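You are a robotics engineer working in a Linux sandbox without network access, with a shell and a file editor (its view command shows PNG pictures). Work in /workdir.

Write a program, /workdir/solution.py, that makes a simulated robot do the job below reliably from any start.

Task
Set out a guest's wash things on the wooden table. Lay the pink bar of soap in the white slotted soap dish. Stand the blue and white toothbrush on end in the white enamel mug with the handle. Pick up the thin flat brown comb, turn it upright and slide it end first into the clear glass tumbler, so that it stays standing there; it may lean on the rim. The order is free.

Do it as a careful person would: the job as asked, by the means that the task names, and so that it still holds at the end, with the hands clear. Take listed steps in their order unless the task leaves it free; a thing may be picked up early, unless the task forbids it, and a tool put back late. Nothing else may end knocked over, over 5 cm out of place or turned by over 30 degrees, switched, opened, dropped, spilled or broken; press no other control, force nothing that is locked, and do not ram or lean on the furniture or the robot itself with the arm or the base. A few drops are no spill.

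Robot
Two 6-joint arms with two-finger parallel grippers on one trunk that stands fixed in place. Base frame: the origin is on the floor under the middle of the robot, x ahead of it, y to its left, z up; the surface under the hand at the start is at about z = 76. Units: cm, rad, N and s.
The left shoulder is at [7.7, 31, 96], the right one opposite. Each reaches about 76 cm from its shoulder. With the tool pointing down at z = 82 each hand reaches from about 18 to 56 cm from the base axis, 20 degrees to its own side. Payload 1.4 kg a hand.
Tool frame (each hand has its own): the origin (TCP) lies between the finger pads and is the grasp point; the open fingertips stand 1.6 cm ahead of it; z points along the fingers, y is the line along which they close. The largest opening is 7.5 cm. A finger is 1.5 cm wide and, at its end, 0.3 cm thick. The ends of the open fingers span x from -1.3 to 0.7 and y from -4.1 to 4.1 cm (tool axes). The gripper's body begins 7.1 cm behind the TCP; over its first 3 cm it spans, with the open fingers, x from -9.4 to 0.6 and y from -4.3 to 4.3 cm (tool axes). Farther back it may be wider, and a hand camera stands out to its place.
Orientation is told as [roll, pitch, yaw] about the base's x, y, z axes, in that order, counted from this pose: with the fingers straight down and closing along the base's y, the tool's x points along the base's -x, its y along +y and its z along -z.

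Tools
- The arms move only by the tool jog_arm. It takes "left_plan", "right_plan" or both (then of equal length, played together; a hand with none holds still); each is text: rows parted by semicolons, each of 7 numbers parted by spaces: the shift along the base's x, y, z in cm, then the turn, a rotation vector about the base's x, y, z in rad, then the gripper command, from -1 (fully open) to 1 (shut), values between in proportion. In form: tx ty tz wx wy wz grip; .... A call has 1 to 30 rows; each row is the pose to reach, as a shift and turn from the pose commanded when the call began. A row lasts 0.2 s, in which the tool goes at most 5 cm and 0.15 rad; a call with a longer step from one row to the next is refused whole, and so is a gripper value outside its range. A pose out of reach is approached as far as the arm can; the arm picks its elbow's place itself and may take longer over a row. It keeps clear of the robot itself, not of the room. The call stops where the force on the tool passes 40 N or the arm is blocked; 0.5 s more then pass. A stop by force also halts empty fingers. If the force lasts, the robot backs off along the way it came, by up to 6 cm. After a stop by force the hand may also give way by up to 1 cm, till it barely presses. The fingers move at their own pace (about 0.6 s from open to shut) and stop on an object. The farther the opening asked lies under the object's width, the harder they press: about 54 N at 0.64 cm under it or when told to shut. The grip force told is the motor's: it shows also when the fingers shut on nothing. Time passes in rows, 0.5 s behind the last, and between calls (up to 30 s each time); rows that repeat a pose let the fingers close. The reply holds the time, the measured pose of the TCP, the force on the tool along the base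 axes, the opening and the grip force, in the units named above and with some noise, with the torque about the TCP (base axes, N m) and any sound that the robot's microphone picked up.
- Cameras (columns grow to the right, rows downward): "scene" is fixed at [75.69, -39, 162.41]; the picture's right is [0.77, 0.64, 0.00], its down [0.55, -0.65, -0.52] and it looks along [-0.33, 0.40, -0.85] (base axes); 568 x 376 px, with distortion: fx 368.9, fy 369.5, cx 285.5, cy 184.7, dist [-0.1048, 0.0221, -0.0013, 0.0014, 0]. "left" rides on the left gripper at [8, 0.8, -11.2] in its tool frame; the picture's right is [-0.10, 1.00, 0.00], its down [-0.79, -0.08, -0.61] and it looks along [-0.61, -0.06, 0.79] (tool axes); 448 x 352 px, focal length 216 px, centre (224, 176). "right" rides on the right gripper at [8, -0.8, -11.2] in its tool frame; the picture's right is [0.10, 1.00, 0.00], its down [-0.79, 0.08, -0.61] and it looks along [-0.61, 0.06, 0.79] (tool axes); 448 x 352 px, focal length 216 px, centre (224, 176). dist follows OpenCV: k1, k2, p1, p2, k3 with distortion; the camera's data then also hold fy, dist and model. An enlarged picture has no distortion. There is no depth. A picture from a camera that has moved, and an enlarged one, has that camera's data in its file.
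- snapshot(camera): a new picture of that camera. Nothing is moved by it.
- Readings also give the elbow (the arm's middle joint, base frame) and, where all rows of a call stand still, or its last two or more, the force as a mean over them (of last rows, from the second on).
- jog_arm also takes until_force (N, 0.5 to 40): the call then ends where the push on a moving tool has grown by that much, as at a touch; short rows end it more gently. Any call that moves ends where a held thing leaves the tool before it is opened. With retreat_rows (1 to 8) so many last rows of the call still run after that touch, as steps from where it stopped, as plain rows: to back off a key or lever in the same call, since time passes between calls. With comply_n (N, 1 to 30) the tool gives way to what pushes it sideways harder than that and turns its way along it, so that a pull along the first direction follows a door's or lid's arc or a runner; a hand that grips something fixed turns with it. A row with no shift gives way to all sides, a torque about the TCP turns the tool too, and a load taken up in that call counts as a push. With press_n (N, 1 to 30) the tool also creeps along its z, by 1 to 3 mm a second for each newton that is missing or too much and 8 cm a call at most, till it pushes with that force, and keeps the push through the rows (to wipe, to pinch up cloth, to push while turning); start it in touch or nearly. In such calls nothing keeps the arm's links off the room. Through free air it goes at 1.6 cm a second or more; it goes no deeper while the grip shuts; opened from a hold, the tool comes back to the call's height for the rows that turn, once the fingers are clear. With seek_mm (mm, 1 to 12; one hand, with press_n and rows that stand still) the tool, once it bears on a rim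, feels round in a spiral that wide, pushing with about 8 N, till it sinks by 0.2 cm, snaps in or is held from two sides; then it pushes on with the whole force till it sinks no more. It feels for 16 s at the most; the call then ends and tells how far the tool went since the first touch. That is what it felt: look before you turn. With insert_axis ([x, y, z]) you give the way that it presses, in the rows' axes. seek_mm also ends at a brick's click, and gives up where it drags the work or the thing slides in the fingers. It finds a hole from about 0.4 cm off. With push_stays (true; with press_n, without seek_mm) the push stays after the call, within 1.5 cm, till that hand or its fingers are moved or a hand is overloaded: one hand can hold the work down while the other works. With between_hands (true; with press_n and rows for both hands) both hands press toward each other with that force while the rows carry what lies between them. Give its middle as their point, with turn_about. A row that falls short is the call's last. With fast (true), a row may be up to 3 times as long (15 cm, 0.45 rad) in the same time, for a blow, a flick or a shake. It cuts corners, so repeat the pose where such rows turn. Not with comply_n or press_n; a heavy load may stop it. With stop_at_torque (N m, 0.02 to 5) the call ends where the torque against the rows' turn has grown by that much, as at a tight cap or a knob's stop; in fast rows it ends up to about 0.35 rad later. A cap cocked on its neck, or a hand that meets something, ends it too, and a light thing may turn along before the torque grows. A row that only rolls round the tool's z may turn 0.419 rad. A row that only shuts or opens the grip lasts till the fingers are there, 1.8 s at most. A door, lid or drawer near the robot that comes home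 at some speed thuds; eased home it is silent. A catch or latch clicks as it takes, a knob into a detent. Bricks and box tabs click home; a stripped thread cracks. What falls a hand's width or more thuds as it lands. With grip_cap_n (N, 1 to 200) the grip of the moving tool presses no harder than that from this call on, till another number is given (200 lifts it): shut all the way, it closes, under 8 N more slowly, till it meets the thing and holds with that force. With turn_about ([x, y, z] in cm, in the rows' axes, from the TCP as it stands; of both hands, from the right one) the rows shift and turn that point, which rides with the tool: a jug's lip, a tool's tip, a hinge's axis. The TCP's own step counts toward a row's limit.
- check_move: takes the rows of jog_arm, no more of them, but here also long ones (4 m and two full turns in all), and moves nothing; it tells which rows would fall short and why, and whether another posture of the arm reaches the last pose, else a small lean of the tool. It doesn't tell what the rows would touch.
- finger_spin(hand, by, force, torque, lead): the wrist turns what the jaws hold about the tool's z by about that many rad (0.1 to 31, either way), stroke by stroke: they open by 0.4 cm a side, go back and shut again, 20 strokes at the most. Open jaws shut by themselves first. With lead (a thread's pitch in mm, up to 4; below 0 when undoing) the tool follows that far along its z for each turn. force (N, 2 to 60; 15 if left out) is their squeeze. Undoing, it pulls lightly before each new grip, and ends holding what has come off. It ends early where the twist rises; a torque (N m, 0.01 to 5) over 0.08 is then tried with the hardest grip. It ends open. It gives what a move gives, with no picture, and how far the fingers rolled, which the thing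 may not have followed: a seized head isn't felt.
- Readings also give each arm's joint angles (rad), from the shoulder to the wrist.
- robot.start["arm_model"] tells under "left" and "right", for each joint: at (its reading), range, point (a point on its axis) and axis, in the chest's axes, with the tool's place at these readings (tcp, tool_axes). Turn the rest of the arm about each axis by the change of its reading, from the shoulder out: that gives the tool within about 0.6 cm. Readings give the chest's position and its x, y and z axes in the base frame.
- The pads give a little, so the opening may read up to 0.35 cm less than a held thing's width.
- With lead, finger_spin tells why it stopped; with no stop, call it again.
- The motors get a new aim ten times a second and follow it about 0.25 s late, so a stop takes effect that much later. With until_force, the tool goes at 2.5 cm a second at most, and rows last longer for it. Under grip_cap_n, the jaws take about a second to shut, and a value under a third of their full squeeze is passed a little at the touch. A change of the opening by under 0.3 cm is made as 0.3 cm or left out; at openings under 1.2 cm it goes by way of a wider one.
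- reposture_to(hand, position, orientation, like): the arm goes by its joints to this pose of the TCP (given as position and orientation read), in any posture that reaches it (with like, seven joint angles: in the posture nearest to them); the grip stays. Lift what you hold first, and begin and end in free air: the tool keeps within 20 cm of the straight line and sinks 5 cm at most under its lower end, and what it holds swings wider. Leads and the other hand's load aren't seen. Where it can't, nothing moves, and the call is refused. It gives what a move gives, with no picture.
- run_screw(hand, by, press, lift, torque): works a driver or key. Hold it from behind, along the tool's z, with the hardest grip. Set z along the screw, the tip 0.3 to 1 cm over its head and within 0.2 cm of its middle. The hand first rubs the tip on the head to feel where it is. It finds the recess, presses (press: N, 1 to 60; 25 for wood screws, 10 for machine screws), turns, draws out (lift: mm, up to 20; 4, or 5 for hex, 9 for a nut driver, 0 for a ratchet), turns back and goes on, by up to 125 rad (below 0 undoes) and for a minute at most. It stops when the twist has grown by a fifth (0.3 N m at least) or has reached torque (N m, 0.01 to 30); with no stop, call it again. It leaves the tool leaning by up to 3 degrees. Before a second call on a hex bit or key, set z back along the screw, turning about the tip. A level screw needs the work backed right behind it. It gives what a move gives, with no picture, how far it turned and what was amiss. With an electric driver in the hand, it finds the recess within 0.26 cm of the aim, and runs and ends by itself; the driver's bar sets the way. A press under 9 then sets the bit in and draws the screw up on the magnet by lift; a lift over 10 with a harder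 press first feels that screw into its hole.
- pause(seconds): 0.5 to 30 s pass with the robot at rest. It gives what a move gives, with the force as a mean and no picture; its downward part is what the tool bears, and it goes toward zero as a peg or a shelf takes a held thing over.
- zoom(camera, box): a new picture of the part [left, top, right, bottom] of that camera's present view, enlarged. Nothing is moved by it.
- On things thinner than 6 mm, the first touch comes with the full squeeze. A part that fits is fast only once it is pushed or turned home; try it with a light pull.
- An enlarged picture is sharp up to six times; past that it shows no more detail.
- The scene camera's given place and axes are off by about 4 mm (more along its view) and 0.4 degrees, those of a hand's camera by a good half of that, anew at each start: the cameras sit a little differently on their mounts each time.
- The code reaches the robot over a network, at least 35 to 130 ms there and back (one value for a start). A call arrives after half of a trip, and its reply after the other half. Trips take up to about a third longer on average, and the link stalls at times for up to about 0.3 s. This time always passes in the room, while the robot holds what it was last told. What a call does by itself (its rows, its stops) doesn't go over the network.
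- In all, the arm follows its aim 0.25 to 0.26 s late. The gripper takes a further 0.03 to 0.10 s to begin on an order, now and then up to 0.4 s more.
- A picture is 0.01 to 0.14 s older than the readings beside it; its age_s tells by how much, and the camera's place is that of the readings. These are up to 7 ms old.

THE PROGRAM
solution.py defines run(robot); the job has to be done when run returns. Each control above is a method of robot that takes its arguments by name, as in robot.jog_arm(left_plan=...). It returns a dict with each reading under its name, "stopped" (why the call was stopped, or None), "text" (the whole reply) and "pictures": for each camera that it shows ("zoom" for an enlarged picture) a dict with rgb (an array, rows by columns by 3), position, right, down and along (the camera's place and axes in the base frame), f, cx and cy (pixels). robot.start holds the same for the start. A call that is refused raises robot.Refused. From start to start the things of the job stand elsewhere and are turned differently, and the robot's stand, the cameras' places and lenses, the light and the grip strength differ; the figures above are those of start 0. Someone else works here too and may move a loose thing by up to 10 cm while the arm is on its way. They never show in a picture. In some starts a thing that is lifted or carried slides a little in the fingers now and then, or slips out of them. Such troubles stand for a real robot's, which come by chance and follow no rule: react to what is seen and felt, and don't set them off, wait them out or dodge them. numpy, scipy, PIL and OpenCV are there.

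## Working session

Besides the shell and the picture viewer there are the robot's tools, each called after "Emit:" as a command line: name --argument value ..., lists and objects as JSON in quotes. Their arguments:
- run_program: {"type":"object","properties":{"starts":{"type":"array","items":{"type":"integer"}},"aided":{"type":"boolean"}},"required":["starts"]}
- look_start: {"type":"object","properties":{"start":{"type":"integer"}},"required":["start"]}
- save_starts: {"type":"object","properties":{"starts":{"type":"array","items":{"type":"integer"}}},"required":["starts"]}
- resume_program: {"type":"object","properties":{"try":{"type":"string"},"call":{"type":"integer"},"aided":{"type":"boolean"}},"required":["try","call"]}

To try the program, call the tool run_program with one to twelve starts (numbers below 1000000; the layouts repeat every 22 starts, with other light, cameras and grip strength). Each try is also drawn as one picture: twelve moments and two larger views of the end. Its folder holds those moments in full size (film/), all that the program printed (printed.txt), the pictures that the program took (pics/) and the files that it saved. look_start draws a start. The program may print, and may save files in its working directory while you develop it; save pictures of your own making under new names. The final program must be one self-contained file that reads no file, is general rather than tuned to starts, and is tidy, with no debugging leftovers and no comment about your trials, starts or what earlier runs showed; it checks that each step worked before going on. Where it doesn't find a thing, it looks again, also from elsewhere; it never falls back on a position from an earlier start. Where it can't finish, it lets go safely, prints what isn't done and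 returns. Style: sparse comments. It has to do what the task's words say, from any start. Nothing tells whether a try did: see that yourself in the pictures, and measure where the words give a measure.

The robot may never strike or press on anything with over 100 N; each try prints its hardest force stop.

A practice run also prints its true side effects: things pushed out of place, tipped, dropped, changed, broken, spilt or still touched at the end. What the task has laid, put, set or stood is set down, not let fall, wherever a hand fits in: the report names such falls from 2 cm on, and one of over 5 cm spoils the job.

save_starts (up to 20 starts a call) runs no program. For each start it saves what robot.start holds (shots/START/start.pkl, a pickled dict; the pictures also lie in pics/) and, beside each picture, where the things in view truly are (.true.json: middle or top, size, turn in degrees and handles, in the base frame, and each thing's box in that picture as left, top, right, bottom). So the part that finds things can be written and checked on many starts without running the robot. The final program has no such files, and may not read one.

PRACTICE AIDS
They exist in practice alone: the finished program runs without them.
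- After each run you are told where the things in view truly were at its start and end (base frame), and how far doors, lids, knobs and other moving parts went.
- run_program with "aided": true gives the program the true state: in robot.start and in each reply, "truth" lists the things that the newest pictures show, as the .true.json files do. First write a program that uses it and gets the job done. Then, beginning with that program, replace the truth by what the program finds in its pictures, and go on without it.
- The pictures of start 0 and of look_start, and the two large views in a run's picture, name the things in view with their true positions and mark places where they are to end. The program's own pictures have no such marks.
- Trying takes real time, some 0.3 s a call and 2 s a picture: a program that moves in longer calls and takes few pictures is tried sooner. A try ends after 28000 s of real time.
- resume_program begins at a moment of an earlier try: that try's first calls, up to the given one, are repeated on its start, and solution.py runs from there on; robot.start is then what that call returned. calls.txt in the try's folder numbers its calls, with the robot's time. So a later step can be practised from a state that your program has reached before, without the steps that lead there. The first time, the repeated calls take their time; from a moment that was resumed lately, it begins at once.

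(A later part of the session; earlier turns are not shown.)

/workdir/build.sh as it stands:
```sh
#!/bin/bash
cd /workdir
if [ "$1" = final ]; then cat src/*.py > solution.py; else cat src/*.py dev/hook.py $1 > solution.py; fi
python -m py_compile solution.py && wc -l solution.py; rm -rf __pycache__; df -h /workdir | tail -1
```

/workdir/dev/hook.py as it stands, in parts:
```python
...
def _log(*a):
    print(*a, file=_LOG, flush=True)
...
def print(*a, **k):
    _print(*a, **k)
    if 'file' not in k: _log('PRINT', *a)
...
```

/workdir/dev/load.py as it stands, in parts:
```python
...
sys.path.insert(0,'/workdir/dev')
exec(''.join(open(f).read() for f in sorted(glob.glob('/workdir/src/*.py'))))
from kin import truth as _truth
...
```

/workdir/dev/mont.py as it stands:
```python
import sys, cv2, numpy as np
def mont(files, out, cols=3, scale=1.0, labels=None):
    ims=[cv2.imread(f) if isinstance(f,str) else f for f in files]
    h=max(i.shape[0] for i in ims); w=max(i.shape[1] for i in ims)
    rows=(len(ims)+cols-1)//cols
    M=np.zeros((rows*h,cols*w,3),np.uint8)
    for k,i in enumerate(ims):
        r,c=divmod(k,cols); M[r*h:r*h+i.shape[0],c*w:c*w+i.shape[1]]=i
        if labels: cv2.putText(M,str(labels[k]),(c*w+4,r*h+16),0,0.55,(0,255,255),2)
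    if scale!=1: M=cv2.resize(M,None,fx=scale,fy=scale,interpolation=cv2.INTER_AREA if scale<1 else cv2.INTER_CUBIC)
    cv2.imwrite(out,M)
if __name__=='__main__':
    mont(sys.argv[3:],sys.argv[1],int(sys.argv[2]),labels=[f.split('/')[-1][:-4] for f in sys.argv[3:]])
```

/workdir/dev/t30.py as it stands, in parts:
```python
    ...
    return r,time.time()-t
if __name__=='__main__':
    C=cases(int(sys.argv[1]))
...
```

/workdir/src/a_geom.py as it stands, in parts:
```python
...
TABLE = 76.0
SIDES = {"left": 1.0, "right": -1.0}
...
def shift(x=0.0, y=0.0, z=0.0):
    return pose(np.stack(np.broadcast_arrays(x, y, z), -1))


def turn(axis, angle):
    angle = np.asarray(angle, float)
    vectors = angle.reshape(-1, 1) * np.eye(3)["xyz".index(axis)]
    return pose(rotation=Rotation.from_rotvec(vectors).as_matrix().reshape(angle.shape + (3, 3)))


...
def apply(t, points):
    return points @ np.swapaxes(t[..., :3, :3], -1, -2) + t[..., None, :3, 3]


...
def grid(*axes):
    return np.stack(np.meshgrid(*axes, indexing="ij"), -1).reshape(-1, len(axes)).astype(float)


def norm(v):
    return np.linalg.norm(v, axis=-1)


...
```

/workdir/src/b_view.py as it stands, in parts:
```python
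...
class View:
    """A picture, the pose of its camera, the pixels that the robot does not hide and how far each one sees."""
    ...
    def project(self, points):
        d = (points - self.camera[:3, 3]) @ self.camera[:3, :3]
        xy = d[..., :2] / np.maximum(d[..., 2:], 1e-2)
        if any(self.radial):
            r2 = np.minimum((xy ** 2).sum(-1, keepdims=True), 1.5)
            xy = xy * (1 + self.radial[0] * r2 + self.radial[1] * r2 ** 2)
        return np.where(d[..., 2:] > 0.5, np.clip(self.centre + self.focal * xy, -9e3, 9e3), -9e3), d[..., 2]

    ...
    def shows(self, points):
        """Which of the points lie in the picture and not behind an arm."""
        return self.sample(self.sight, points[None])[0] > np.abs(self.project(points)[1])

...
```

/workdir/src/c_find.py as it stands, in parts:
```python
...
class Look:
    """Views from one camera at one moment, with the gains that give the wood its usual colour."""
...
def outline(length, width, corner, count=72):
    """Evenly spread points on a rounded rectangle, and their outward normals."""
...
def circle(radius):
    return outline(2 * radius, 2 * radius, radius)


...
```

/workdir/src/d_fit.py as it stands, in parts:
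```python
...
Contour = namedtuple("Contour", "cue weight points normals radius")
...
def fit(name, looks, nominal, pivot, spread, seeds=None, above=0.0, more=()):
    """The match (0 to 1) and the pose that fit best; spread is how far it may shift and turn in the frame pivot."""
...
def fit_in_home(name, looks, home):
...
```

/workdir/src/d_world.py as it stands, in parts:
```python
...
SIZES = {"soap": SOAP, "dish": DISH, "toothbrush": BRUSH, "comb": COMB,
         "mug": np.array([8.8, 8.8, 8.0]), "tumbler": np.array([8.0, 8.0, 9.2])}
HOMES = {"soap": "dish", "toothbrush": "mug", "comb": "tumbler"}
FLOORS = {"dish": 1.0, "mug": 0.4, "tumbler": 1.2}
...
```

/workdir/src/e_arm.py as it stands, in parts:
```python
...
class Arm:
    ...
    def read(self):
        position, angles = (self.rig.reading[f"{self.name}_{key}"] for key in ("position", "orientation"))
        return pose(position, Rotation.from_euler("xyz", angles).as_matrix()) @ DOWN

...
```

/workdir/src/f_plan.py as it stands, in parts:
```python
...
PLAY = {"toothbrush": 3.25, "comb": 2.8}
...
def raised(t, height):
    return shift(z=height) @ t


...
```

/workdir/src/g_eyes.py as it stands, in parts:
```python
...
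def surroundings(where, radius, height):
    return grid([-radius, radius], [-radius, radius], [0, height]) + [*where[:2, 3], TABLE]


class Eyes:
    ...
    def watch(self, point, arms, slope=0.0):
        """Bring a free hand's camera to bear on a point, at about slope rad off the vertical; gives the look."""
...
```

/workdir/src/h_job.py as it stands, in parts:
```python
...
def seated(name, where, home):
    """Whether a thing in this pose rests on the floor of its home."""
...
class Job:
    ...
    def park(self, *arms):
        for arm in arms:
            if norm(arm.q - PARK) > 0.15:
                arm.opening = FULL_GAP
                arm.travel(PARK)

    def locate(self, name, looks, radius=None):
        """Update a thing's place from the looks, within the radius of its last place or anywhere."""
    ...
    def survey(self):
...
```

```bash
cd /workdir && cat src/f_plan.py src/g_eyes.py; cat dev/hook.py
```

```text
# ---------------------------------------------------------------- choosing grips and ways to set down

OPENINGS = {"soap": 7.5, "toothbrush": 4.0, "comb": 6.8}
RELEASES = {"soap": 6.7, "toothbrush": 4.0, "comb": 6.0}
TILTS = {"toothbrush": (6.5, 22.0), "comb": (8.0, 18.0)}
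BACK_OFF = {"toothbrush": 15.0, "comb": 12.5}
PLAY = {"toothbrush": 3.25, "comb": 2.8}
NUDGE = {"toothbrush": 0.3, "comb": 0.0}
ALONGS = {"soap": [0, -1, 1], "toothbrush": [2.2, 3.5, -1.5, -5], "comb": [5.2, 6.5, 0.5]}
SPARE_ALONGS = {"soap": [-2, 2], "toothbrush": [-8, 6.5], "comb": [3, 7.7]}
SKEWS = {"soap": 0.36, "toothbrush": 0.6, "comb": 0.36}
APPROACH = 7.0
HALF_TURN = turn("z", np.pi)

# The thing is taken in the pose `frame`, with the tool at `grip` in that frame, and set down at `rest`.
Way = namedtuple("Way", "cost arm frame grip rest home")


def raised(t, height):
    return shift(z=height) @ t


def grips(name, awkward):
    """Tool poses in the thing's frame and their costs. A long thing is to stand on its -x end."""
    leans = np.radians([-32, -24, -16, -8, 0, 8, 16, 24, 32, 39, 45])
    alongs = ALONGS[name] + SPARE_ALONGS[name] * awkward
    rolls = [0, -0.22, 0.22] if awkward and name == "soap" else [0]
    flip, lean, along, roll = grid([0, np.pi], leans, alongs, rolls).T
    tool = turn("x", roll) @ turn("z", flip) @ turn("y", -lean) @ DOWN
    if name == "soap":
        tool = shift(along, 0.0, abs(roll)) @ tool @ shift(0.1, 0.0, -0.7)
        return tool, 1.2 * lean ** 2 + 0.7 * abs(along) + 7 * abs(roll)
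    tips = apply(tool, FINGER_TIP)
    tool = shift(along - tips[..., 0].mean(1), 0.0, -SIZES[name][2] / 2 - tips[..., 2].min(1)) @ tool
    return tool, (2.0 if name == "comb" else 0.7) * np.maximum(lean + 0.2, 0) + 0.2 * abs(along - alongs[0])


def rests(name, home):
    """Poses of a thing in its home and their costs."""
    floor = shift(*home[:2, 3], TABLE + FLOORS[HOMES[name]])
    if name == "soap":
        steps = [0, -0.12, 0.12, -0.24, 0.24]
        flip, skew, nod, roll = grid([0, np.pi], steps, steps, steps + [-0.36, 0.36]).T
        turned = pose(rotation=home[:3, :3]) @ turn("z", flip + skew) @ turn("y", nod) @ turn("x", roll)
        height = SOAP[2] / 2 + 2.8 * abs(nod) + 1.4 * abs(roll)
        return floor @ shift(z=height) @ turned, sum(3 * abs(a) + 12 * a ** 2 for a in (skew, 1.3 * nod, roll))
    heading, tilt, aside = grid(np.arange(36) * np.pi / 18, np.radians(TILTS[name]), [0, -0.15, 0.15]).T
    upright = turn("x", aside * (0.6 if name == "comb" else 1.0)) @ turn("y", tilt - np.pi / 2)
    foot = shift(PLAY[name] + NUDGE[name] - 7.8 * np.tan(tilt), 0, 0.15)
    poses = floor @ turn("z", heading) @ foot @ upright @ shift(SIZES[name][0] / 2)
    return poses, 1.5 * (tilt > tilt.min()) + 7 * abs(aside)


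def descent(world, name, home, rest):
    """Poses of a thing on its way down to rest: waiting above, ready to enter and entered."""
    if not home:
        return [raised(rest, height) for height in (APPROACH, 3.0, 1.5)]
    rim = SIZES[home][2] - FLOORS[home]
    if name != "soap":
        foot = (rest @ shift(-SIZES[name][0] / 2))[..., :3, 3]
        rest = pose((world.things[home][:3, 3] - foot) * [1, 1, 0]) @ rest
    return [raised(rest, rim + height) for height in (2.5, 1.2, -1.0)]


def withdrawal(name, home, tool):
    """Tool poses that take the open hand out of the range in which a standing thing can topple."""
    if home and name != "soap":
        return [raised(tool @ shift(z=-BACK_OFF[name] * share), share) for share in (0.5, 1.0)]
    return [raised(tool, 5.0)]


def reach_cost(arm, series):
    """Joints along each series of tool poses, and a cost that grows toward the limits and near past failures."""
    tools = np.stack(series, -3)
    q, room = arm.calibration.joints(tools)
    cost = np.where(room.min(-1) > 0.04, 0.1 / np.maximum(room.min(-1), 0.04), np.inf)
    for tool in arm.shunned:
        cost += 0.7 * (norm((tools - tool)[..., :3, 1:] * [15, 15, 1]).max(-1) < 2.5).any(-1)
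    return q, cost


def crowding(arm, q, gap, load=None, touch=()):
    free = arm.clearance(q, gap, load, touch).min((-2, -1))
    return np.where(free > 0.2, 1.5 / np.maximum(free + 0.3, 0.5) ** 1.5, np.inf)


def pick_options(arm, name, awkward=False):
    """Grips on a thing where it lies: its frames once the fingers have drawn it over, the grips, costs and joints."""
    world = arm.rig.world
    where, (points, radius), (holds, costs) = world.things[name], BALLS[name], grips(name, awkward)
    tight = name != "soap" and (awkward or apply(where, points)[:, 0].min() < 24)
    skews = np.array([0, -0.5, 0.5, -1, 1]) * SKEWS[name] if awkward else [0]
    flips, sides = [0, np.pi] if name == "comb" else [0], [0, -0.9, 0.9] if tight else [0]
    flip, side, skew, index = grid(flips, sides, skews, range(len(holds))).T
    holds, costs = holds[index.astype(int)], costs[index.astype(int)] + abs(side) + 4 * abs(skew)
    along = apply(holds, FINGER_TIP)[..., 0].mean(1)
    frames = where @ turn("z", flip) @ shift(along) @ turn("z", skew) @ shift(-along, side)
    q, cost = reach_cost(arm, [raised(frames @ holds, height) for height in (APPROACH, 3.0, 0.0)])
    room = world.distance(apply(np.r_[frames, [where]], points), ("table", name)).min(1)
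    costs = np.where(room[:-1] > min(radius + 0.5, room[-1] - 0.2), costs + cost, np.inf)
    usable = np.isfinite(costs)
    costs[usable] += crowding(arm, q[usable], OPENINGS[name], touch=("table", name))
    costs += 0.1 * norm((q[:, 0] - arm.q) * JOINT_COST)
    best = np.argsort(costs)[:min(np.isfinite(costs).sum(), 180)]
    return frames[best], holds[best], costs[best], q[best, 0]


def held_options(arm):
    return {arm: (np.eye(4)[None], inverse(arm.load[1])[None], np.zeros(1), arm.q[None])}


def ways(arm, name, picks, places, home):
    """The cheapest workable pairs of a grip and a place to set down, best first."""
    (frames, holds, pick_costs, starts), (poses, place_costs), world = picks, places, arm.rig.world
    i, j = np.indices((len(holds), len(poses))).reshape(2, -1)
    if home and name != "soap":
        above_rim = holds[i, 0, 3] + SIZES[name][0] / 2 > SIZES[home][2] - FLOORS[home] + 2.4
        i, j = i[above_rim], j[above_rim]
    if len(i):
        near = np.isfinite(reach_cost(arm, [poses[j] @ holds[i]])[1])
        i, j = i[near], j[near]
    if not len(i):
        return []
    series = [where[j] @ holds[i] for where in (*descent(world, name, home, poses)[::2], poses)]
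    q, cost = reach_cost(arm, [*series, *withdrawal(name, home, series[-1])])
    cost += pick_costs[i] + place_costs[j] + 0.35 * norm((q[:, 0] - starts[i]) * JOINT_COST)
    order, found = np.argsort(cost)[:np.isfinite(cost).sum()], []
    for part in (order[k:k + 150] for k in range(0, min(len(order), 3000), 150)):
        if found and cost[part[0]] + 0.4 > found[0].cost:
            break
        touch = ("table", home) if home else ("table",)
        total = cost[part] + crowding(arm, q[part, :3], RELEASES[name], (name, inverse(holds[i[part]])[:, None]), touch)
        total += 0.3 * crowding(arm, q[part, 3:], RELEASES[name], touch=(name,))
        if home and name != "soap":
            mouth = apply(world.things[home], grid([-3, 3], [-3, 3], [4.5, 9]))
            total += 0.8 * blocked(arm.rig.overview.camera[:3, 3], mouth, *arm.balls(q[part, 0], RELEASES[name]))
        found += [Way(c, arm, frames[i[k]], holds[i[k]], poses[j[k]], home) for c, k in zip(total, part) if c < np.inf]
        found.sort(key=lambda way: way.cost)
    return found


def ways_home(name, picks):
    found = [way for arm, options in picks.items()
             for way in ways(arm, name, options, rests(name, arm.rig.world.things[HOMES[name]]), HOMES[name])]
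    return sorted(found, key=lambda way: way.cost)


def free_spots(world, name, near):
    """Poses in which a thing would lie on the bare table with room round it, and their costs."""
    places = grid(np.arange(28, 56, 4.5), np.arange(-32, 33, 4.5), np.arange(12) * np.pi / 6)
    poses = resting(name, places.T)
    points = apply(poses, BALLS[name][0])
    room = world.distance(points, ("table", name)).min(1)
    inland = ndimage.binary_erosion(world.top, iterations=3)[tuple((points[..., :2] - world.area.low).astype(int).T)]
    usable = (room > 4.5) & inland.all(0)
    return poses[usable], (6 / np.maximum(room, 1) + 0.02 * norm(places[:, :2] - near[:2, 3]))[usable]


def way_round(rig, name, picks):
    """The best way to lay a thing somewhere else from where it can be taken home, or None."""
    world, best = rig.world, None
    before = world.things.get(name)
    poses, costs = free_spots(world, name, before if before is not None else next(iter(picks)).tool)
    for heading in np.unique(poses[:, :2, 0].round(2), axis=0):
        alike = norm(poses[:, :2, 0] - heading) < 0.1
        for side in (poses[:, 1, 3] > 10, poses[:, 1, 3] < -10, abs(poses[:, 1, 3]) <= 10):
            places = poses[alike & side], costs[alike & side]
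            first = [way for arm, options in picks.items() for way in ways(arm, name, options, places, None)[:1]]
            first = min(first, key=lambda way: way.cost, default=None)
            if first is None or (best and 0.5 * first.cost + 1.5 > best.cost):
                continue
            world.things[name] = first.rest
            then = ways_home(name, {arm: pick_options(arm, name) for arm in rig.arms})
            if then and (best is None or 0.5 * first.cost + then[0].cost < best.cost):
                best = first._replace(cost=0.5 * first.cost + then[0].cost)
    world.things.pop(name, None)
    if before is not None:
        world.things[name] = before
    return best


def pushes(arm, name):
    """Costs, and tool poses at the start and the end, of pushes with shut fingers that slide a thing into the open."""
    world = arm.rig.world
    where, (points, radius) = world.things[name], BALLS[name]
    side, travel, yaw, lean = grid(np.arange(4) * np.pi / 2, [3, 5, 8, 11],
                                   np.arange(12) * np.pi / 6, [0, 0.3, 0.6, 0.8]).T
    heading = shift(*where[:2, 3], TABLE + 0.9) @ turn("z", np.arctan2(where[1, 0], where[0, 0]) + side)
    back = abs(np.c_[np.cos(side), np.sin(side)]) @ SIZES[name][:2] / 2 + 1.8
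    start, end = (heading @ shift(x) @ turn("z", yaw) @ turn("y", -lean) @ DOWN @ shift(z=-1.6)
                  for x in (-back, 1.3 + travel - back))
    rooms = np.array([world.distance(apply(pose(heading[:, :3, 0] * travel[:, None] * share) @ where, points),
                                     ("table", name)).min(1) - radius for share in (0, 0.3, 0.6, 1)])
    q, cost = reach_cost(arm, [raised(start, APPROACH), start, (start + end) / 2, end, raised(end, APPROACH)])
    cost += crowding(arm, q, 0.0, touch=("table", name)) + 8 / np.clip(rooms[-1], 0.1, 3.0) + 0.2 * travel
    usable = np.isfinite(cost) & (rooms.min(0) > min(rooms[0, 0], 0.5) - 0.3) & (rooms[-1] > rooms[0] + 0.5)
    return [(c, arm, a, b) for c, a, b in zip(cost[usable], start[usable], end[usable])]


def plan(rig, name, picks):
    """Ways to take a thing home or, where that is much easier, to lay it elsewhere first."""
    direct = ways_home(name, picks)
    if direct and direct[0].cost < 5.0:
        return direct
    indirect = way_round(rig, name, picks)
    if indirect and (not direct or indirect.cost + 1.5 < direct[0].cost):
        return [indirect] + direct
    return direct


# ---------------------------------------------------------------- looking

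SIGHT = np.array([-0.34, 0.0, 0.94])
HAND_CAMERA = np.array([8.0, 0.0, -11.2])


def surroundings(where, radius, height):
    return grid([-radius, radius], [-radius, radius], [0, height]) + [*where[:2, 3], TABLE]


class Eyes:
    def __init__(self, rig):
        self.rig, self.overview = rig, rig.overview
        self.grain, self.gains = None, dict.fromkeys(["scene", *SIDES])

    def view(self, picture, camera=None):
        view = View(picture)
        view.camera = view.camera if camera is None else camera
        for arm in self.rig.arms:
            view.hide(*arm.balls(arm.q, arm.gap))
        return view

    def bare(self, view):
        """A copy of a view without the things that could be taken for wood."""
        view, things = copy.copy(view), self.rig.world.things
        if "comb" in things:
            view.hide(apply(things["comb"], BALLS["comb"][0]), np.full(len(BALLS["comb"][0]), 1.3))
        if "tumbler" in things:
            view.hide(apply(things["tumbler"], grid([0], [0], [-3, 0, 3])), np.full(3, 4.4))
        for arm in self.rig.arms:
            if arm.load:
                points = apply(arm.tool @ arm.load[1], BALLS[arm.load[0]][0])
                view.hide(points, np.full(len(points), BALLS[arm.load[0]][1] + 0.6))
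        return view

    def zoom(self, low, size):
        low = np.clip(low, 0, self.overview.size - size)
        box = [int(value) for value in (*low, *(low + size))]
        return self.view(self.rig.call("zoom", camera="scene", box=box)["pictures"]["zoom"])

    def whole_table(self):
        overview = self.overview
        marks = overview.project(grid(np.linspace(12, 84, 20), np.linspace(-55, 50, 20), [TABLE]))[0]
        size = overview.size * min(0.11 * overview.focal[0] / norm(overview.camera[:3, 3] - [45, 0, TABLE]), 1.0)
        low, high = np.clip([marks.min(0), marks.max(0)], 0, overview.size)
        counts = np.maximum(np.ceil((high - low - size) / (0.9 * size)), 0).astype(int) + 1
        steps = [np.linspace(first, last, count) for first, last, count in zip(low, high - size, counts)]
        look = Look([self.zoom(corner, size) for corner in grid(*steps)
                     if ((marks > corner) & (marks < corner + size)).all(1).sum() > 3], self.gains["scene"])
        self.gains["scene"] = look.gains
        return look

    def scene(self, points):
        marks = self.overview.project(points)[0]
        size = self.overview.size * np.clip((np.ptp(marks, axis=0) / self.overview.size).max(), 1 / 6, 0.6)
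        return Look([self.zoom((marks.min(0) + marks.max(0) - size) / 2, size)], self.gains["scene"])

    def hand(self, arm):
        """A picture from a hand, placed by the wood grain where possible, which also calibrates the arm."""
        picture, calibration = self.rig.call("snapshot", camera=arm.name)["pictures"][arm.name], arm.calibration
        seat = inverse(arm.read()) @ View(picture).camera
        view = self.view(picture, arm.tool @ calibration.mount @ seat)
        camera = self.grain.register(self.bare(view), 5 if len(calibration.samples) > 1 else 11)
        placed, calibrated = camera is not None, len(calibration.samples) > 2
        if placed and calibrated:
            error = difference(camera, view.camera)
            placed = norm(error[:3]) < 1.5 and norm(error[3:]) < 0.06
        if placed:
            calibration.add(arm.q, camera @ inverse(seat))
            view.camera, self.gains[arm.name] = camera, Look([view]).gains
        return Look([view], self.gains[arm.name]) if placed or calibrated else None

    def watch(self, point, arms, slope=0.0):
        """Bring a free hand's camera to bear on a point, at about slope rad off the vertical; gives the look."""
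        yaw, lean, distance = grid(np.arange(24) * np.pi / 12, np.radians([-20, -5, 10, 25, 40]), [23, 28, 34, 42]).T
        tools = turn("z", yaw) @ turn("y", -lean) @ DOWN
        eyes = point - distance[:, None] * (tools[:, :3, :3] @ SIGHT)
        tools[:, :3, 3] = eyes - tools[:, :3, :3] @ HAND_CAMERA
        options = []
        for arm in arms:
            other = self.rig.other(arm)
            q, cost = reach_cost(arm, [tools])
            free = arm.clearance(q[:, 0], FULL_GAP).min(-1)
            cost += 1.5 * abs(lean + 0.35 - slope) + 0.04 * distance + 0.3 * norm((q[:, 0] - arm.q) * JOINT_COST)
            cost += 5 * blocked(eyes, point + grid([-3, 3], [-3, 3], [0]), *other.balls(other.q, other.gap))
            options += [(c, arm, joints) for c, joints in zip(np.where(free > 3, cost, np.inf), q[:, 0]) if c < np.inf]
        for _, arm, joints in sorted(options, key=lambda option: option[0])[:4]:
            if arm.route(joints) is not None:
                arm.travel(joints)
                arm.rest()
                return self.hand(arm)
        return None



# ======== practice hook
import pickle as _pk, time as _tm, traceback as _tb
np.set_printoptions(precision=2, suppress=True, linewidth=200)
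_LOG = open('log.txt', 'w'); _SHOTS = []; _N = [0]; _JOB = [None]
def _log(*a):
    print(*a, file=_LOG, flush=True)
def _truth(reply):
    t = reply.get('truth') or []
    t = t.get('things', []) if isinstance(t, dict) else t
    return {x['name']: (x['centre'], x.get('yaw'), x.get('tilt'), x.get('foot_top_z'), x.get('handles')) for x in t if 'centre' in x and x['name'] in ('bar of soap', 'soap dish', 'toothbrush', 'enamel mug', 'comb', 'tumbler')}
_call = Rig.call
def _mycall(self, tool, **kw):
    r = _call(self, tool, **kw); _N[0] += 1
    if tool == 'jog_arm':
        h = 'left' if 'left_plan' in kw else 'right'; a = self.arms[h == 'right']
        rows = kw[h + '_plan'].split(';')
        _log('  #%d t%.1f %s n%d %s d=%s tool=%s F=%s gap %.2f gf %.0f %s %s' % (_N[0], r['time_s'], h[0], len(rows), {k: v for k, v in kw.items() if 'plan' not in k} or '', np.array(rows[-1].split(), float)[:3], a.tool[:3, 3], np.array(r[h + '_contact_force']).round(0), r[h + '_finger_gap'], r[h + '_grip_force'], r['stopped'] or '', {k: v for k, v in r.items() if not k.startswith(('left', 'right', 'chest', 'time', 'stopped', 'text', 'pictures', 'truth'))} or ''))
        if 'out of reach' in r['text']: _log('   !! ', [l for l in r['text'].splitlines() if 'reach' in l or 'joint angles' in l])
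    else:
        self._truth = _truth(r)
    return r
Rig.call = _mycall
def _wrap(cls, name, show):
    f = getattr(cls, name) if cls else globals()[name]
    def g(*a, **k):
        t = _tm.process_time(); out = f(*a, **k)
        s = show(out, *a, **k)
        if s: _log('%s %s (%.1fs)' % (name, s, _tm.process_time() - t))
        return out
    setattr(cls, name, g) if cls else globals().__setitem__(name, g)
def _keep(kind, eyes, look):
    if look is None: return 'None'
    rig = eyes.rig
    _SHOTS.append(dict(kind=kind, n=_N[0], gains=look.gains, views=[dict(rgb=v.rgb.astype(np.uint8), clear=v.clear > 0, camera=v.camera, focal=v.focal, centre=v.centre) for v in look.views], things=dict(rig.world.things),
        arms=[dict(tool=a.tool, load=a.load, gap=a.gap, mount=a.calibration.mount) for a in rig.arms], truth=rig._truth))
    return '[%d] #%d %s' % (len(_SHOTS) - 1, _N[0], kind)
_wrap(Eyes, 'hand', lambda o, s, arm: _keep(arm.name, s, o))
_wrap(Eyes, 'scene', lambda o, s, p: _keep('scene', s, o))
_wrap(Eyes, 'whole_table', lambda o, s: _keep('table', s, o))
_wrap(GrainMap, 'register', lambda o, s, v, span: 'FAIL' if o is None else str(difference(o, v.camera) * [1, 1, 1, 57, 57, 57]))
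_wrap(None, 'search', lambda o, name, *a, **k: '%s %.2f %s' % (name, o[0], o[1] * [1, 1, 57.3]))
def _way(w):
    z = w.grip[:3, 2]; flip = w.grip[1, 1] < 0
    return '%.1f %s flip%d lean %.0f along %.1f -> %s %s dn %.0f' % (w.cost, w.arm.name, flip, np.degrees(np.arctan2(z[0] * (-1 if flip else 1), -z[2])), w.grip[0, 3], w.home, w.rest[:3, 3], np.degrees(np.arccos(-(w.rest @ w.grip)[2, 2])))
_wrap(None, 'plan', lambda o, rig, name, *a: '==== %s %s' % (name, _way(o[0]) if o else 'NONE'))
_wrap(Arm, 'settle', lambda o, s, t, *a, **k: str(difference(s.tool, t) * [1, 1, 1, 57, 57, 57]))
_wrap(Arm, 'route', lambda o, s, *a, **k: 'NONE' if o is None else '')
_TN={'soap':'bar of soap','toothbrush':'toothbrush','comb':'comb','dish':'soap dish','mug':'enamel mug','tumbler':'tumbler'}
def _vs(name, P):
    t = _JOB[0].rig._truth.get(_TN[name])
    return 'at %s tilt %.0f | true %s' % (P[:3, 3].round(1), np.degrees(np.arccos(abs(P[2, 2]))), t and (t[0], t[2]))
_wrap(None, 'fit_in_hand', lambda o, name, looks, tool, held: '%s %.2f n%d d=%s %s' % (name, o[0], len([l for l in looks if l]), (difference(shift(z=-1) @ o[1] @ inverse(held) @ shift(z=1), np.eye(4)) * [1, 1, 1, 57, 57, 57]).round(1), _vs(name, tool @ o[1])))
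_wrap(None, 'fit_let_go', lambda o, name, looks, w: '%s %.2f aside %.2f %s' % (name, o[0], o[1], _vs(name, w)))
_wrap(None, 'fit_in_home', lambda o, name, looks, home: '%s %.2f n%d seated %s %s' % (name, o[0], len(looks), seated(name, o[1], home), _vs(name, o[1])))
_wrap(None, 'fit', lambda o, name, looks, a, b, spread, *r, **k: '%s %.2f' % (name, o[0]) if spread[0] in (0.25, 1.2) else '')
_wrap(None, 'fit_on_table', lambda o, name, looks, w: '%s %.2f d=%s %s' % (name, o[0], (difference(inverse(w) @ o[1], np.eye(4)) * [1, 1, 1, 57, 57, 57])[[0, 1, 5]].round(1), _vs(name, o[1])))
_wrap(Eyes, 'watch', lambda o, s, p, *a: '%s %s' % (p, bool(o)))
_init = Job.__init__
def _myinit(self, robot):
    _JOB[0] = self; _init(self, robot)
Job.__init__ = _myinit
_print = print
def print(*a, **k):
    _print(*a, **k)
    if 'file' not in k: _log('PRINT', *a)
_run = run
def run(robot):
    try:
        _run(robot)
    except Exception:
        _log(_tb.format_exc()); raise
    finally:
        _pk.dump(_SHOTS, open('shots.pkl', 'wb'))
```

```bash
cd /workdir && ls runs | tail -14; cat dev/show.py; for s in 211 212 217; do d=$(ls -d runs/033*$s* 2>/dev/null | head -1); echo == $d; grep -n "fit_in_home comb\|^scene\|^hand\|^watch\|PRINT\|^fit comb" $d/log.txt | tail -22; done
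```

```text
032_start20
032_start200
032_start208
033_start211
033_start212
033_start213
033_start214
033_start215
033_start216
033_start217
033_start218
033_start219
033_start220
033_start221
import sys,pickle,numpy as np,glob,cv2
sys.path.insert(0,'/workdir/dev')
from mont import mont
ims=[];lab=[]
for a in sys.argv[1:]:
    if a.startswith('runs'): S=pickle.load(open(a+'/shots.pkl','rb')); r=a.split('start')[1]; continue
    lo,hi=(a.split('-') if '-' in a[1:] else (a,a))
    for i in range(int(lo),int(hi)+1):
        im=S[i]['views'][0]['rgb'][...,::-1].copy()
        ims.append(cv2.resize(im,(360,238) if im.shape[1]>500 else (360,283),interpolation=cv2.INTER_AREA)); lab.append('%s:%d'%(r,i))
mont(ims,'/workdir/dev/m.png',4,1.0,lab)
== runs/033_start211
212:hand [44] #129 left (0.5s)
213:watch [34.9 -0.3 85.2] True (0.6s)
215:fit_in_home comb 0.18 n2 seated True at [35.1  2.1 84.5] tilt 57 | true None (1.0s)
220:hand [45] #133 left (0.6s)
221:watch [35.   -0.26 85.2 ] True (0.7s)
223:fit_in_home comb 0.22 n2 seated True at [34.8  2.7 84.6] tilt 58 | true None (1.2s)
225:scene [46] #135 scene (0.1s)
227:scene [47] #136 scene (0.1s)
231:scene [49] #141 scene (0.1s)
235:hand [50] #144 left (0.5s)
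236:watch [34.9  -0.37 85.2 ] True (0.6s)
238:fit_in_home comb 0.21 n2 seated True at [34.3  1.6 84.3] tilt 55 | true None (1.2s)
243:hand [51] #148 left (0.5s)
244:watch [35.   -0.27 85.2 ] True (0.7s)
246:fit_in_home comb 0.26 n2 seated True at [34.8  2.7 84.6] tilt 58 | true None (1.1s)
248:scene [52] #150 scene (0.1s)
249:fit comb 0.29 (0.3s)
250:scene [53] #151 scene (0.1s)
252:scene [54] #152 scene (0.1s)
254:PRINT The soap is in the dish.
255:PRINT The toothbrush is in the mug.
256:PRINT The comb is in the tumbler.
== runs/033_start212
205:hand [42] #125 left (0.5s)
206:watch [25.6  -9.84 85.2 ] True (0.7s)
208:fit_in_home comb 0.21 n2 seated True at [ 27.2 -13.3  84.8] tilt 60 | true None (1.2s)
213:hand [43] #129 right (0.7s)
214:watch [25.64 -9.85 85.2 ] True (1.8s)
216:fit_in_home comb 0.23 n2 seated True at [ 25.1 -11.9  84.4] tilt 55 | true None (1.2s)
218:scene [44] #131 scene (0.1s)
220:scene [45] #132 scene (0.1s)
224:scene [47] #137 scene (0.1s)
228:hand [48] #140 left (0.7s)
229:watch [25.6  -9.85 85.2 ] True (0.8s)
231:fit_in_home comb 0.19 n2 seated True at [ 26.9 -12.3  84.6] tilt 57 | true None (1.2s)
236:hand [49] #144 right (0.6s)
237:watch [25.64 -9.86 85.2 ] True (1.8s)
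239:fit_in_home comb 0.24 n2 seated True at [ 25.3 -12.   84.3] tilt 55 | true None (1.1s)
241:scene [50] #146 scene (0.1s)
242:fit comb 0.24 (0.4s)
243:scene [51] #147 scene (0.1s)
245:scene [52] #148 scene (0.1s)
247:PRINT The soap is in the dish.
248:PRINT The toothbrush is in the mug.
249:PRINT The comb is in the tumbler.
== runs/033_start217
201:hand [40] #126 left (0.4s)
202:scene [41] #127 scene (0.1s)
204:fit_in_home comb 0.23 n2 seated True at [ 29.5 -17.5  83. ] tilt 42 | true None (1.3s)
209:hand [42] #131 left (0.4s)
210:watch [ 28.85 -13.16  85.2 ] True (0.6s)
212:fit_in_home comb 0.17 n2 seated True at [ 26.5 -16.5  85.8] tilt 79 | true None (1.1s)
217:hand [43] #135 right (0.7s)
218:watch [ 28.9 -13.2  85.2] True (1.9s)
220:fit_in_home comb 0.30 n2 seated True at [ 28.8 -10.9  84.6] tilt 57 | true None (1.2s)
222:scene [44] #137 scene (0.1s)
224:scene [45] #138 scene (0.1s)
228:scene [47] #145 scene (0.1s)
232:hand [48] #148 left (0.5s)
233:watch [ 28.86 -13.2   85.2 ] True (0.6s)
235:fit_in_home comb 0.25 n2 seated True at [ 29.4 -11.1  84.3] tilt 55 | true None (1.1s)
237:scene [49] #150 scene (0.1s)
238:fit comb 0.23 (0.3s)
239:scene [50] #151 scene (0.1s)
241:scene [51] #152 scene (0.1s)
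243:PRINT The soap is in the dish.
244:PRINT The toothbrush is in the mug.
245:PRINT The comb is in the tumbler.
```

```bash
cd /workdir && cat > dev/ov.py <<'EOF'
import sys,pickle,numpy as np,cv2
sys.path.insert(0,'/workdir/dev'); sys.path.insert(0,'/workdir')
src=''.join(open('/workdir/src/'+f).read() for f in sorted(__import__('os').listdir('/workdir/src')) if f.endswith('.py'))
exec(src)
def mk(S,i):
    s=S[i]; vs=[]
    for d in s['views']:
        v=View.__new__(View); v.rgb=d['rgb'].astype(np.float32); v.camera=d['camera']; v.focal=d['focal']; v.centre=d['centre']; v.radial=(0,0)
        v.size=np.array(v.rgb.shape[1::-1]); v.clear=d['clear'].astype(np.float32); v.sight=999*np.ones_like(v.clear); vs.append(v)
    return Look(vs,s['gains'])
if __name__=='__main__':
    tiles=[]
    for run,idx in (('runs/033_start211',(46,45)),('runs/033_start212',(44,43)),('runs/033_start217',(44,48))):
        S=pickle.load(open(run+'/shots.pkl','rb'))
        home=S[idx[1]]['things']['tumbler']
        looks=[mk(S,i) for i in idx]
        sc,P=fit_in_home('comb',looks,home)
        print(run,sc,P[:3,3].round(1),P[:3,0].round(2),P[:3,1].round(2),[round(fit('comb',[l],P,P,np.repeat([0.25,0.03],3),above=TABLE+9)[0],2) for l in looks])
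        for l in looks:
            v=l.views[0]; im=v.rgb[...,::-1].astype(np.uint8).copy()
            c=v.project(raised(home,6)[:3,3][None])[0][0]; d=norm(v.camera[:3,3]-home[:3,3]); r=int(13*v.focal[0]/d)
            k=400/(2*r); M=np.array([[k,0,200-k*c[0]],[0,k,200-k*c[1]]]); im=cv2.warpAffine(im,M,(400,400),flags=cv2.INTER_CUBIC)
            uv=v.project(apply(P,np.array([[-8.75,-2,0],[8.75,-2,0],[8.75,2,0],[-8.75,2,0]])))[0]@M[:,:2].T+M[:,2]
            for p in uv: cv2.circle(im,tuple(int(x) for x in p),3,(0,255,0),-1)
            tiles.append(im)
    cv2.imwrite('dev/m.png',np.vstack([np.hstack(tiles[0::2]),np.hstack(tiles[1::2])]))
EOF
python dev/ov.py
```

```text
runs/033_start211 0.2353989535775023 [34.7  2.7 84.7] [-0.03  0.53  0.85] [-1.   -0.08  0.02] [np.float64(0.3), np.float64(0.22)]
runs/033_start212 0.24627216816442044 [ 24.4 -12.3  84.5] [ 0.08 -0.54  0.84] [ 0.98 -0.12 -0.17] [np.float64(0.22), np.float64(0.27)]
runs/033_start217 0.21341709944359344 [ 29.4 -11.1  84.3] [-0.03  0.57  0.82] [-1.   -0.01 -0.03] [np.float64(0.25), np.float64(0.14)]
```

View /workdir/dev/m.png

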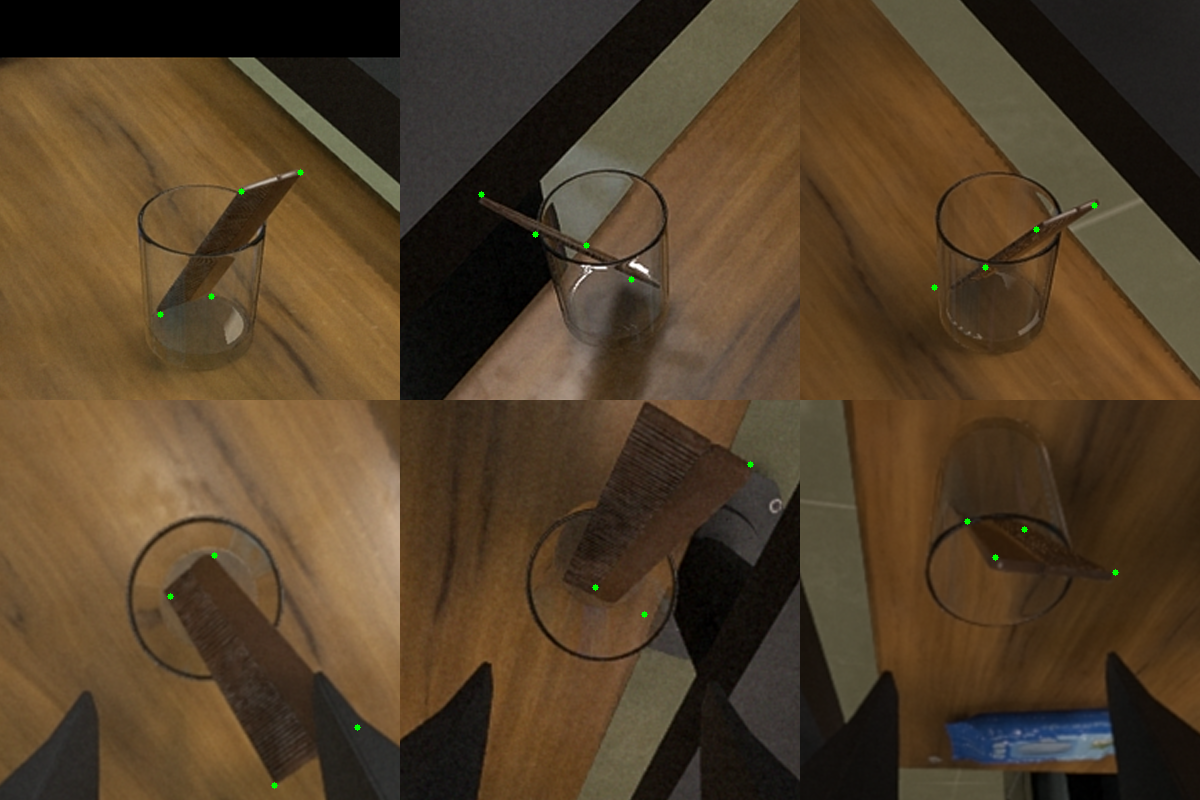

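```bash
cd /workdir && ls runs | wc -l && ls runs | grep -E "^0(2[5-9]|3)" | tr '\n' ' ' && cat > dev/t20.py <<'EOF'
import sys,glob,re,pickle
sys.path.insert(0,'/workdir/dev')
from ov import *
# collect (run, scene idx, hand idx) pairs used by fit_in_home comb
cases=[]
for run in sorted(glob.glob('runs/033_*')+glob.glob('runs/027_*')):
    try: L=open(run+'/log.txt').read().splitlines()
    except Exception: continue
    sc=hd=None
    for l in L:
        m=re.match(r'(scene|hand) \[(\d+)\]',l)
        if m:
            if m[1]=='scene': sc=int(m[2])
            else: hd=int(m[2])
        if l.startswith('fit_in_home comb'): cases.append((run,sc,hd,float(l.split()[2])))
print(len(cases)); 
for c in cases: print(c)
pickle.dump(cases,open('dev/cases20.pkl','wb'))
EOF
python dev/t20.py; nproc
```

```text
128
025_start132 025_start141 026_start156 027_start200 027_start201 027_start202 027_start203 027_start204 027_start205 027_start206 027_start207 027_start208 027_start209 027_start210 028_start113 028_start132 028_start20 028_start200 028_start208 029_start132 029_start20 029_start200 029_start208 030_start20 031_start132 031_start20 031_start200 031_start208 032_start132 032_start20 032_start200 032_start208 033_start211 033_start212 033_start213 033_start214 033_start215 033_start216 033_start217 033_start218 033_start219 033_start220 033_start221 38
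('runs/027_start200', 41, 40, 0.25)
('runs/027_start200', 41, 42, 0.23)
('runs/027_start200', 41, 43, 0.29)
('runs/027_start200', 47, 48, 0.24)
('runs/027_start200', 50, 51, 0.22)
('runs/027_start201', 57, 56, 0.29)
('runs/027_start202', 44, 43, 0.47)
('runs/027_start203', 44, 43, 0.47)
('runs/027_start204', 39, 38, 0.46)
('runs/027_start205', 39, 38, 0.42)
('runs/027_start206', 43, 42, 0.33)
('runs/027_start207', 47, 46, 0.49)
('runs/027_start208', 39, 38, 0.43)
('runs/027_start209', 45, 44, 0.38)
('runs/027_start209', 47, 48, 0.24)
('runs/027_start210', 44, 43, 0.43)
('runs/033_start211', 43, 42, 0.28)
('runs/033_start211', 43, 44, 0.18)
('runs/033_start211', 43, 45, 0.22)
('runs/033_start211', 49, 50, 0.21)
('runs/033_start211', 49, 51, 0.26)
('runs/033_start212', 41, 40, 0.23)
('runs/033_start212', 41, 42, 0.21)
('runs/033_start212', 41, 43, 0.23)
('runs/033_start212', 47, 48, 0.19)
('runs/033_start212', 47, 49, 0.24)
('runs/033_start213', 44, 43, 0.33)
('runs/033_start214', 58, 57, 0.35)
('runs/033_start215', 47, 46, 0.39)
('runs/033_start216', 49, 48, 0.55)
('runs/033_start217', 41, 40, 0.23)
('runs/033_start217', 41, 42, 0.17)
('runs/033_start217', 41, 43, 0.3)
('runs/033_start217', 47, 48, 0.25)
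('runs/033_start218', 50, 49, 0.4)
('runs/033_start219', 42, 41, 0.29)
('runs/033_start220', 41, 40, 0.45)
('runs/033_start221', 41, 40, 0.52)
2
```

```bash
cd /workdir && cat > dev/t21.py <<'EOF'
import sys,pickle,time
sys.path.insert(0,'/workdir/dev')
from ov import *
cv2.setNumThreads(1)
cases=pickle.load(open('dev/cases20.pkl','rb'))
name='comb'
def variant(looks,home,above,brown,refine):
    floor = shift(*home[:2, 3], TABLE + FLOORS[HOMES[name]])
    upright = turn("y", -np.pi / 2) @ shift(SIZES[name][0] / 2)
    heading, tilt, skew = grid(np.arange(48) * np.pi / 24, np.radians(np.arange(0, 45, 4)), [0, -0.15, 0.15, -0.3, 0.3]).T
    foot = np.maximum(-7.8 * np.tan(tilt), -2 * PLAY[name])
    seeds = floor @ turn("z", heading) @ shift(PLAY[name]) @ turn("z", skew) @ shift(foot) @ turn("y", tilt) @ upright
    spread = np.array([3.0, 3.0, 0.15, 0.8, 0.8, 9.0])
    more=[Contour("brown", brown, *outline(17.5, 3.9, 0.4), 0.0)] if brown else []
    s,P=fit(name, looks, floor @ upright, floor, spread, seeds, TABLE + above,more)
    s2,P2=fit(name,looks,P,P,np.array([0.5,0.8,0.8,0.25,0.1,0.1]),None,TABLE+above,more)
    return s,s2,P2
V=[(9,0,1),(0,0,1),(0,0.6,1)]
part=int(sys.argv[1])
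runs=sorted({c[0] for c in cases})[part::2]
for run in runs:
    S=pickle.load(open(run+'/shots.pkl','rb'))
    for c in [c for c in cases if c[0]==run]:
        home=S[c[2]]['things']['tumbler']; looks=[mk(S,c[1]),mk(S,c[2])]
        print('P',run[-3:],c[1:3],*['| %.2f %.2f %d'%(*o[:2],seated(name,o[2],home)) for o in (variant(looks,home,*v) for v in V)],flush=True)
    # negatives
    k=next(i for i,s in enumerate(S) if 'tumbler' in s['things'] and i>8); home=S[k]['things']['tumbler']
    pts=surroundings(home,4,12); n=0
    tab=mk(S,0); tab.views=sorted(tab.views,key=lambda v:norm(v.project(raised(home,5)[:3,3][None])[0][0]-v.centre))[:1]
    hands=[i for i in range(1,k) if S[i]['kind'] in SIDES and mk(S,i).views[0].shows(pts).all()]
    hands=sorted(hands,key=lambda i:norm(S[i]['views'][0]['camera'][:3,3]-home[:3,3]))[:2]
    for i in hands:
        looks=[tab,mk(S,i)]
        print('N',run[-3:],i,*['| %.2f %.2f %d'%(*o[:2],seated(name,o[2],home)) for o in (variant(looks,home,*v) for v in V)],flush=True)
EOF
(OMP_NUM_THREADS=1 python dev/t21.py 0 > dev/o0.txt 2>&1 &  OMP_NUM_THREADS=1 python dev/t21.py 1 > dev/o1.txt 2>&1; wait); sort dev/o0.txt dev/o1.txt
```

```text
N 200 2 | 0.38 0.30 1 | 0.26 0.29 0 | 0.24 0.22 1
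N 200 5 | 0.25 0.24 1 | 0.25 0.23 1 | 0.27 0.27 1
N 201 5 | 0.29 0.32 1 | 0.28 0.29 1 | 0.30 0.33 1
N 201 6 | 0.29 0.24 1 | 0.33 0.30 1 | 0.30 0.27 1
N 202 5 | 0.26 0.12 1 | 0.37 0.32 1 | 0.30 0.30 1
N 202 6 | 0.30 0.32 1 | 0.31 0.31 1 | 0.29 0.29 1
N 203 5 | 0.29 0.30 1 | 0.41 0.36 1 | 0.28 0.28 1
N 203 6 | 0.23 0.17 1 | 0.33 0.32 1 | 0.30 0.32 1
N 204 2 | 0.27 0.28 1 | 0.26 0.27 1 | 0.21 0.26 1
N 204 3 | 0.30 0.15 1 | 0.24 0.46 0 | 0.20 0.20 1
N 205 2 | 0.43 0.46 0 | 0.37 0.33 1 | 0.28 0.28 1
N 205 6 | 0.27 0.27 1 | 0.38 0.35 1 | 0.30 0.30 1
N 206 2 | 0.26 0.17 1 | 0.35 0.27 1 | 0.31 0.25 1
N 206 6 | 0.25 0.08 0 | 0.36 0.31 1 | 0.32 0.28 1
N 207 2 | 0.32 0.14 0 | 0.20 0.33 1 | 0.30 0.30 1
N 207 6 | 0.30 0.32 1 | 0.35 0.32 1 | 0.28 0.28 1
N 208 2 | 0.23 0.12 1 | 0.30 0.22 1 | 0.23 0.17 1
N 208 6 | 0.24 0.24 1 | 0.31 0.46 1 | 0.27 0.26 1
N 209 5 | 0.20 0.15 1 | 0.19 0.20 1 | 0.19 0.15 1
N 209 6 | 0.24 0.24 1 | 0.25 0.26 1 | 0.24 0.25 1
N 210 2 | 0.20 0.20 1 | 0.23 0.24 1 | 0.22 0.23 1
N 210 6 | 0.36 0.09 0 | 0.31 0.30 1 | 0.31 0.31 1
N 211 2 | 0.30 0.38 1 | 0.18 0.20 1 | 0.19 0.19 1
N 211 6 | 0.21 0.23 1 | 0.27 0.22 1 | 0.20 0.20 1
N 212 5 | 0.24 0.19 1 | 0.35 0.32 1 | 0.31 0.31 1
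N 212 6 | 0.28 0.34 1 | 0.35 0.33 1 | 0.33 0.33 1
N 213 2 | 0.25 0.27 1 | 0.26 0.27 0 | 0.25 0.19 1
N 213 6 | 0.23 0.24 1 | 0.17 0.17 1 | 0.19 0.20 1
N 214 5 | 0.29 0.31 1 | 0.35 0.32 1 | 0.27 0.27 1
N 214 6 | 0.36 0.33 1 | 0.37 0.35 1 | 0.35 0.37 1
N 215 2 | 0.44 0.45 1 | 0.44 0.38 1 | 0.32 0.33 1
N 215 6 | 0.30 0.32 1 | 0.33 0.32 1 | 0.28 0.28 1
N 216 2 | 0.29 0.29 1 | 0.24 0.24 1 | 0.22 0.23 1
N 216 3 | 0.27 0.13 1 | 0.23 0.39 0 | 0.21 0.28 1
N 217 5 | 0.32 0.33 1 | 0.38 0.34 1 | 0.35 0.35 1
N 217 6 | 0.23 0.13 1 | 0.37 0.35 1 | 0.31 0.31 1
N 218 2 | 0.25 0.32 1 | 0.20 0.21 1 | 0.20 0.21 1
N 218 5 | 0.34 0.15 1 | 0.36 0.39 0 | 0.19 0.32 1
N 219 2 | 0.30 0.37 1 | 0.18 0.19 1 | 0.20 0.20 1
N 219 6 | 0.25 0.27 1 | 0.19 0.18 1 | 0.18 0.18 1
N 220 2 | 0.27 0.29 1 | 0.24 0.24 1 | 0.19 0.19 1
N 220 6 | 0.41 0.42 1 | 0.29 0.29 1 | 0.23 0.24 1
N 221 5 | 0.27 0.25 1 | 0.36 0.33 1 | 0.27 0.27 1
N 221 6 | 0.22 0.18 1 | 0.33 0.32 1 | 0.27 0.25 1
P 200 (41, 40) | 0.26 0.27 1 | 0.25 0.27 1 | 0.29 0.31 1
P 200 (41, 42) | 0.23 0.24 1 | 0.23 0.24 1 | 0.27 0.28 1
P 200 (41, 43) | 0.29 0.31 1 | 0.25 0.28 1 | 0.27 0.29 1
P 200 (47, 48) | 0.23 0.26 1 | 0.24 0.25 1 | 0.30 0.31 1
P 200 (50, 51) | 0.22 0.23 1 | 0.23 0.24 1 | 0.29 0.30 1
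P 201 (57, 56) | 0.29 0.30 1 | 0.33 0.33 1 | 0.41 0.41 1
P 202 (44, 43) | 0.46 0.46 1 | 0.43 0.44 1 | 0.40 0.40 1
P 203 (44, 43) | 0.48 0.48 1 | 0.43 0.42 1 | 0.42 0.41 1
P 204 (39, 38) | 0.46 0.48 1 | 0.39 0.43 1 | 0.36 0.39 1
P 205 (39, 38) | 0.42 0.43 1 | 0.41 0.43 1 | 0.35 0.38 1
P 206 (43, 42) | 0.33 0.34 1 | 0.32 0.34 1 | 0.33 0.35 1
P 207 (47, 46) | 0.49 0.50 1 | 0.40 0.43 1 | 0.37 0.39 1
P 208 (39, 38) | 0.43 0.43 1 | 0.33 0.35 1 | 0.35 0.37 1
P 209 (45, 44) | 0.38 0.38 1 | 0.32 0.33 1 | 0.37 0.37 1
P 209 (47, 48) | 0.24 0.23 1 | 0.26 0.21 1 | 0.26 0.25 1
P 210 (44, 43) | 0.43 0.44 1 | 0.40 0.41 1 | 0.31 0.33 1
P 211 (43, 42) | 0.28 0.28 1 | 0.26 0.28 1 | 0.23 0.24 1
P 211 (43, 44) | 0.18 0.20 1 | 0.22 0.22 1 | 0.20 0.21 1
P 211 (43, 45) | 0.23 0.24 1 | 0.27 0.28 1 | 0.22 0.22 1
P 211 (49, 50) | 0.21 0.22 1 | 0.21 0.22 1 | 0.20 0.20 1
P 211 (49, 51) | 0.26 0.26 1 | 0.29 0.29 1 | 0.22 0.23 1
P 212 (41, 40) | 0.22 0.25 1 | 0.25 0.16 1 | 0.27 0.28 1
P 212 (41, 42) | 0.20 0.21 1 | 0.22 0.16 1 | 0.25 0.25 1
P 212 (41, 43) | 0.24 0.31 1 | 0.26 0.29 1 | 0.24 0.25 1
P 212 (47, 48) | 0.19 0.18 1 | 0.23 0.16 1 | 0.26 0.26 1
P 212 (47, 49) | 0.24 0.31 1 | 0.25 0.27 1 | 0.25 0.25 1
P 213 (44, 43) | 0.32 0.33 1 | 0.34 0.35 1 | 0.33 0.35 1
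P 214 (58, 57) | 0.20 0.19 1 | 0.15 0.21 1 | 0.17 0.17 1
P 215 (47, 46) | 0.40 0.43 1 | 0.36 0.41 1 | 0.37 0.41 1
P 216 (49, 48) | 0.55 0.56 1 | 0.46 0.47 1 | 0.40 0.41 1
P 217 (41, 40) | 0.22 0.20 1 | 0.29 0.25 1 | 0.21 0.18 1
P 217 (41, 42) | 0.17 0.19 1 | 0.21 0.14 1 | 0.17 0.14 1
P 217 (41, 43) | 0.27 0.38 1 | 0.28 0.35 1 | 0.23 0.29 1
P 217 (47, 48) | 0.25 0.28 1 | 0.24 0.24 1 | 0.18 0.13 1
P 218 (50, 49) | 0.40 0.41 1 | 0.42 0.44 1 | 0.40 0.41 1
P 219 (42, 41) | 0.30 0.30 1 | 0.36 0.36 1 | 0.38 0.39 1
P 220 (41, 40) | 0.44 0.47 1 | 0.43 0.45 1 | 0.36 0.40 1
P 221 (41, 40) | 0.52 0.52 1 | 0.46 0.46 1 | 0.51 0.51 1
```

```bash
cd /workdir && cat > dev/neg.py <<'EOF'


def _negrun(self):
    self.survey()
    for name in ("comb", "toothbrush", "soap"):
        home = HOMES[name]
        self.park(*self.arms)
        _log('NEG', name)
        scene = self.eyes.scene(surroundings(self.things[home], 10, SIZES[name][0]))
        for slope in (0.7, 0.2):
            close = self.eyes.watch(raised(self.things[home], SIZES[home][2] / 2)[:3, 3], self.arms, slope)
            looks = [look for look in (scene, close) if look]
            self.locate(home, looks, 14)
            fit_in_home(name, looks, self.things[home])
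            self.park(*self.arms)
Job.run = _negrun
EOF
./build.sh dev/neg.py
```

```text
1872 solution.py
/dev/vda        252G  8.1G   74G  10% /
```

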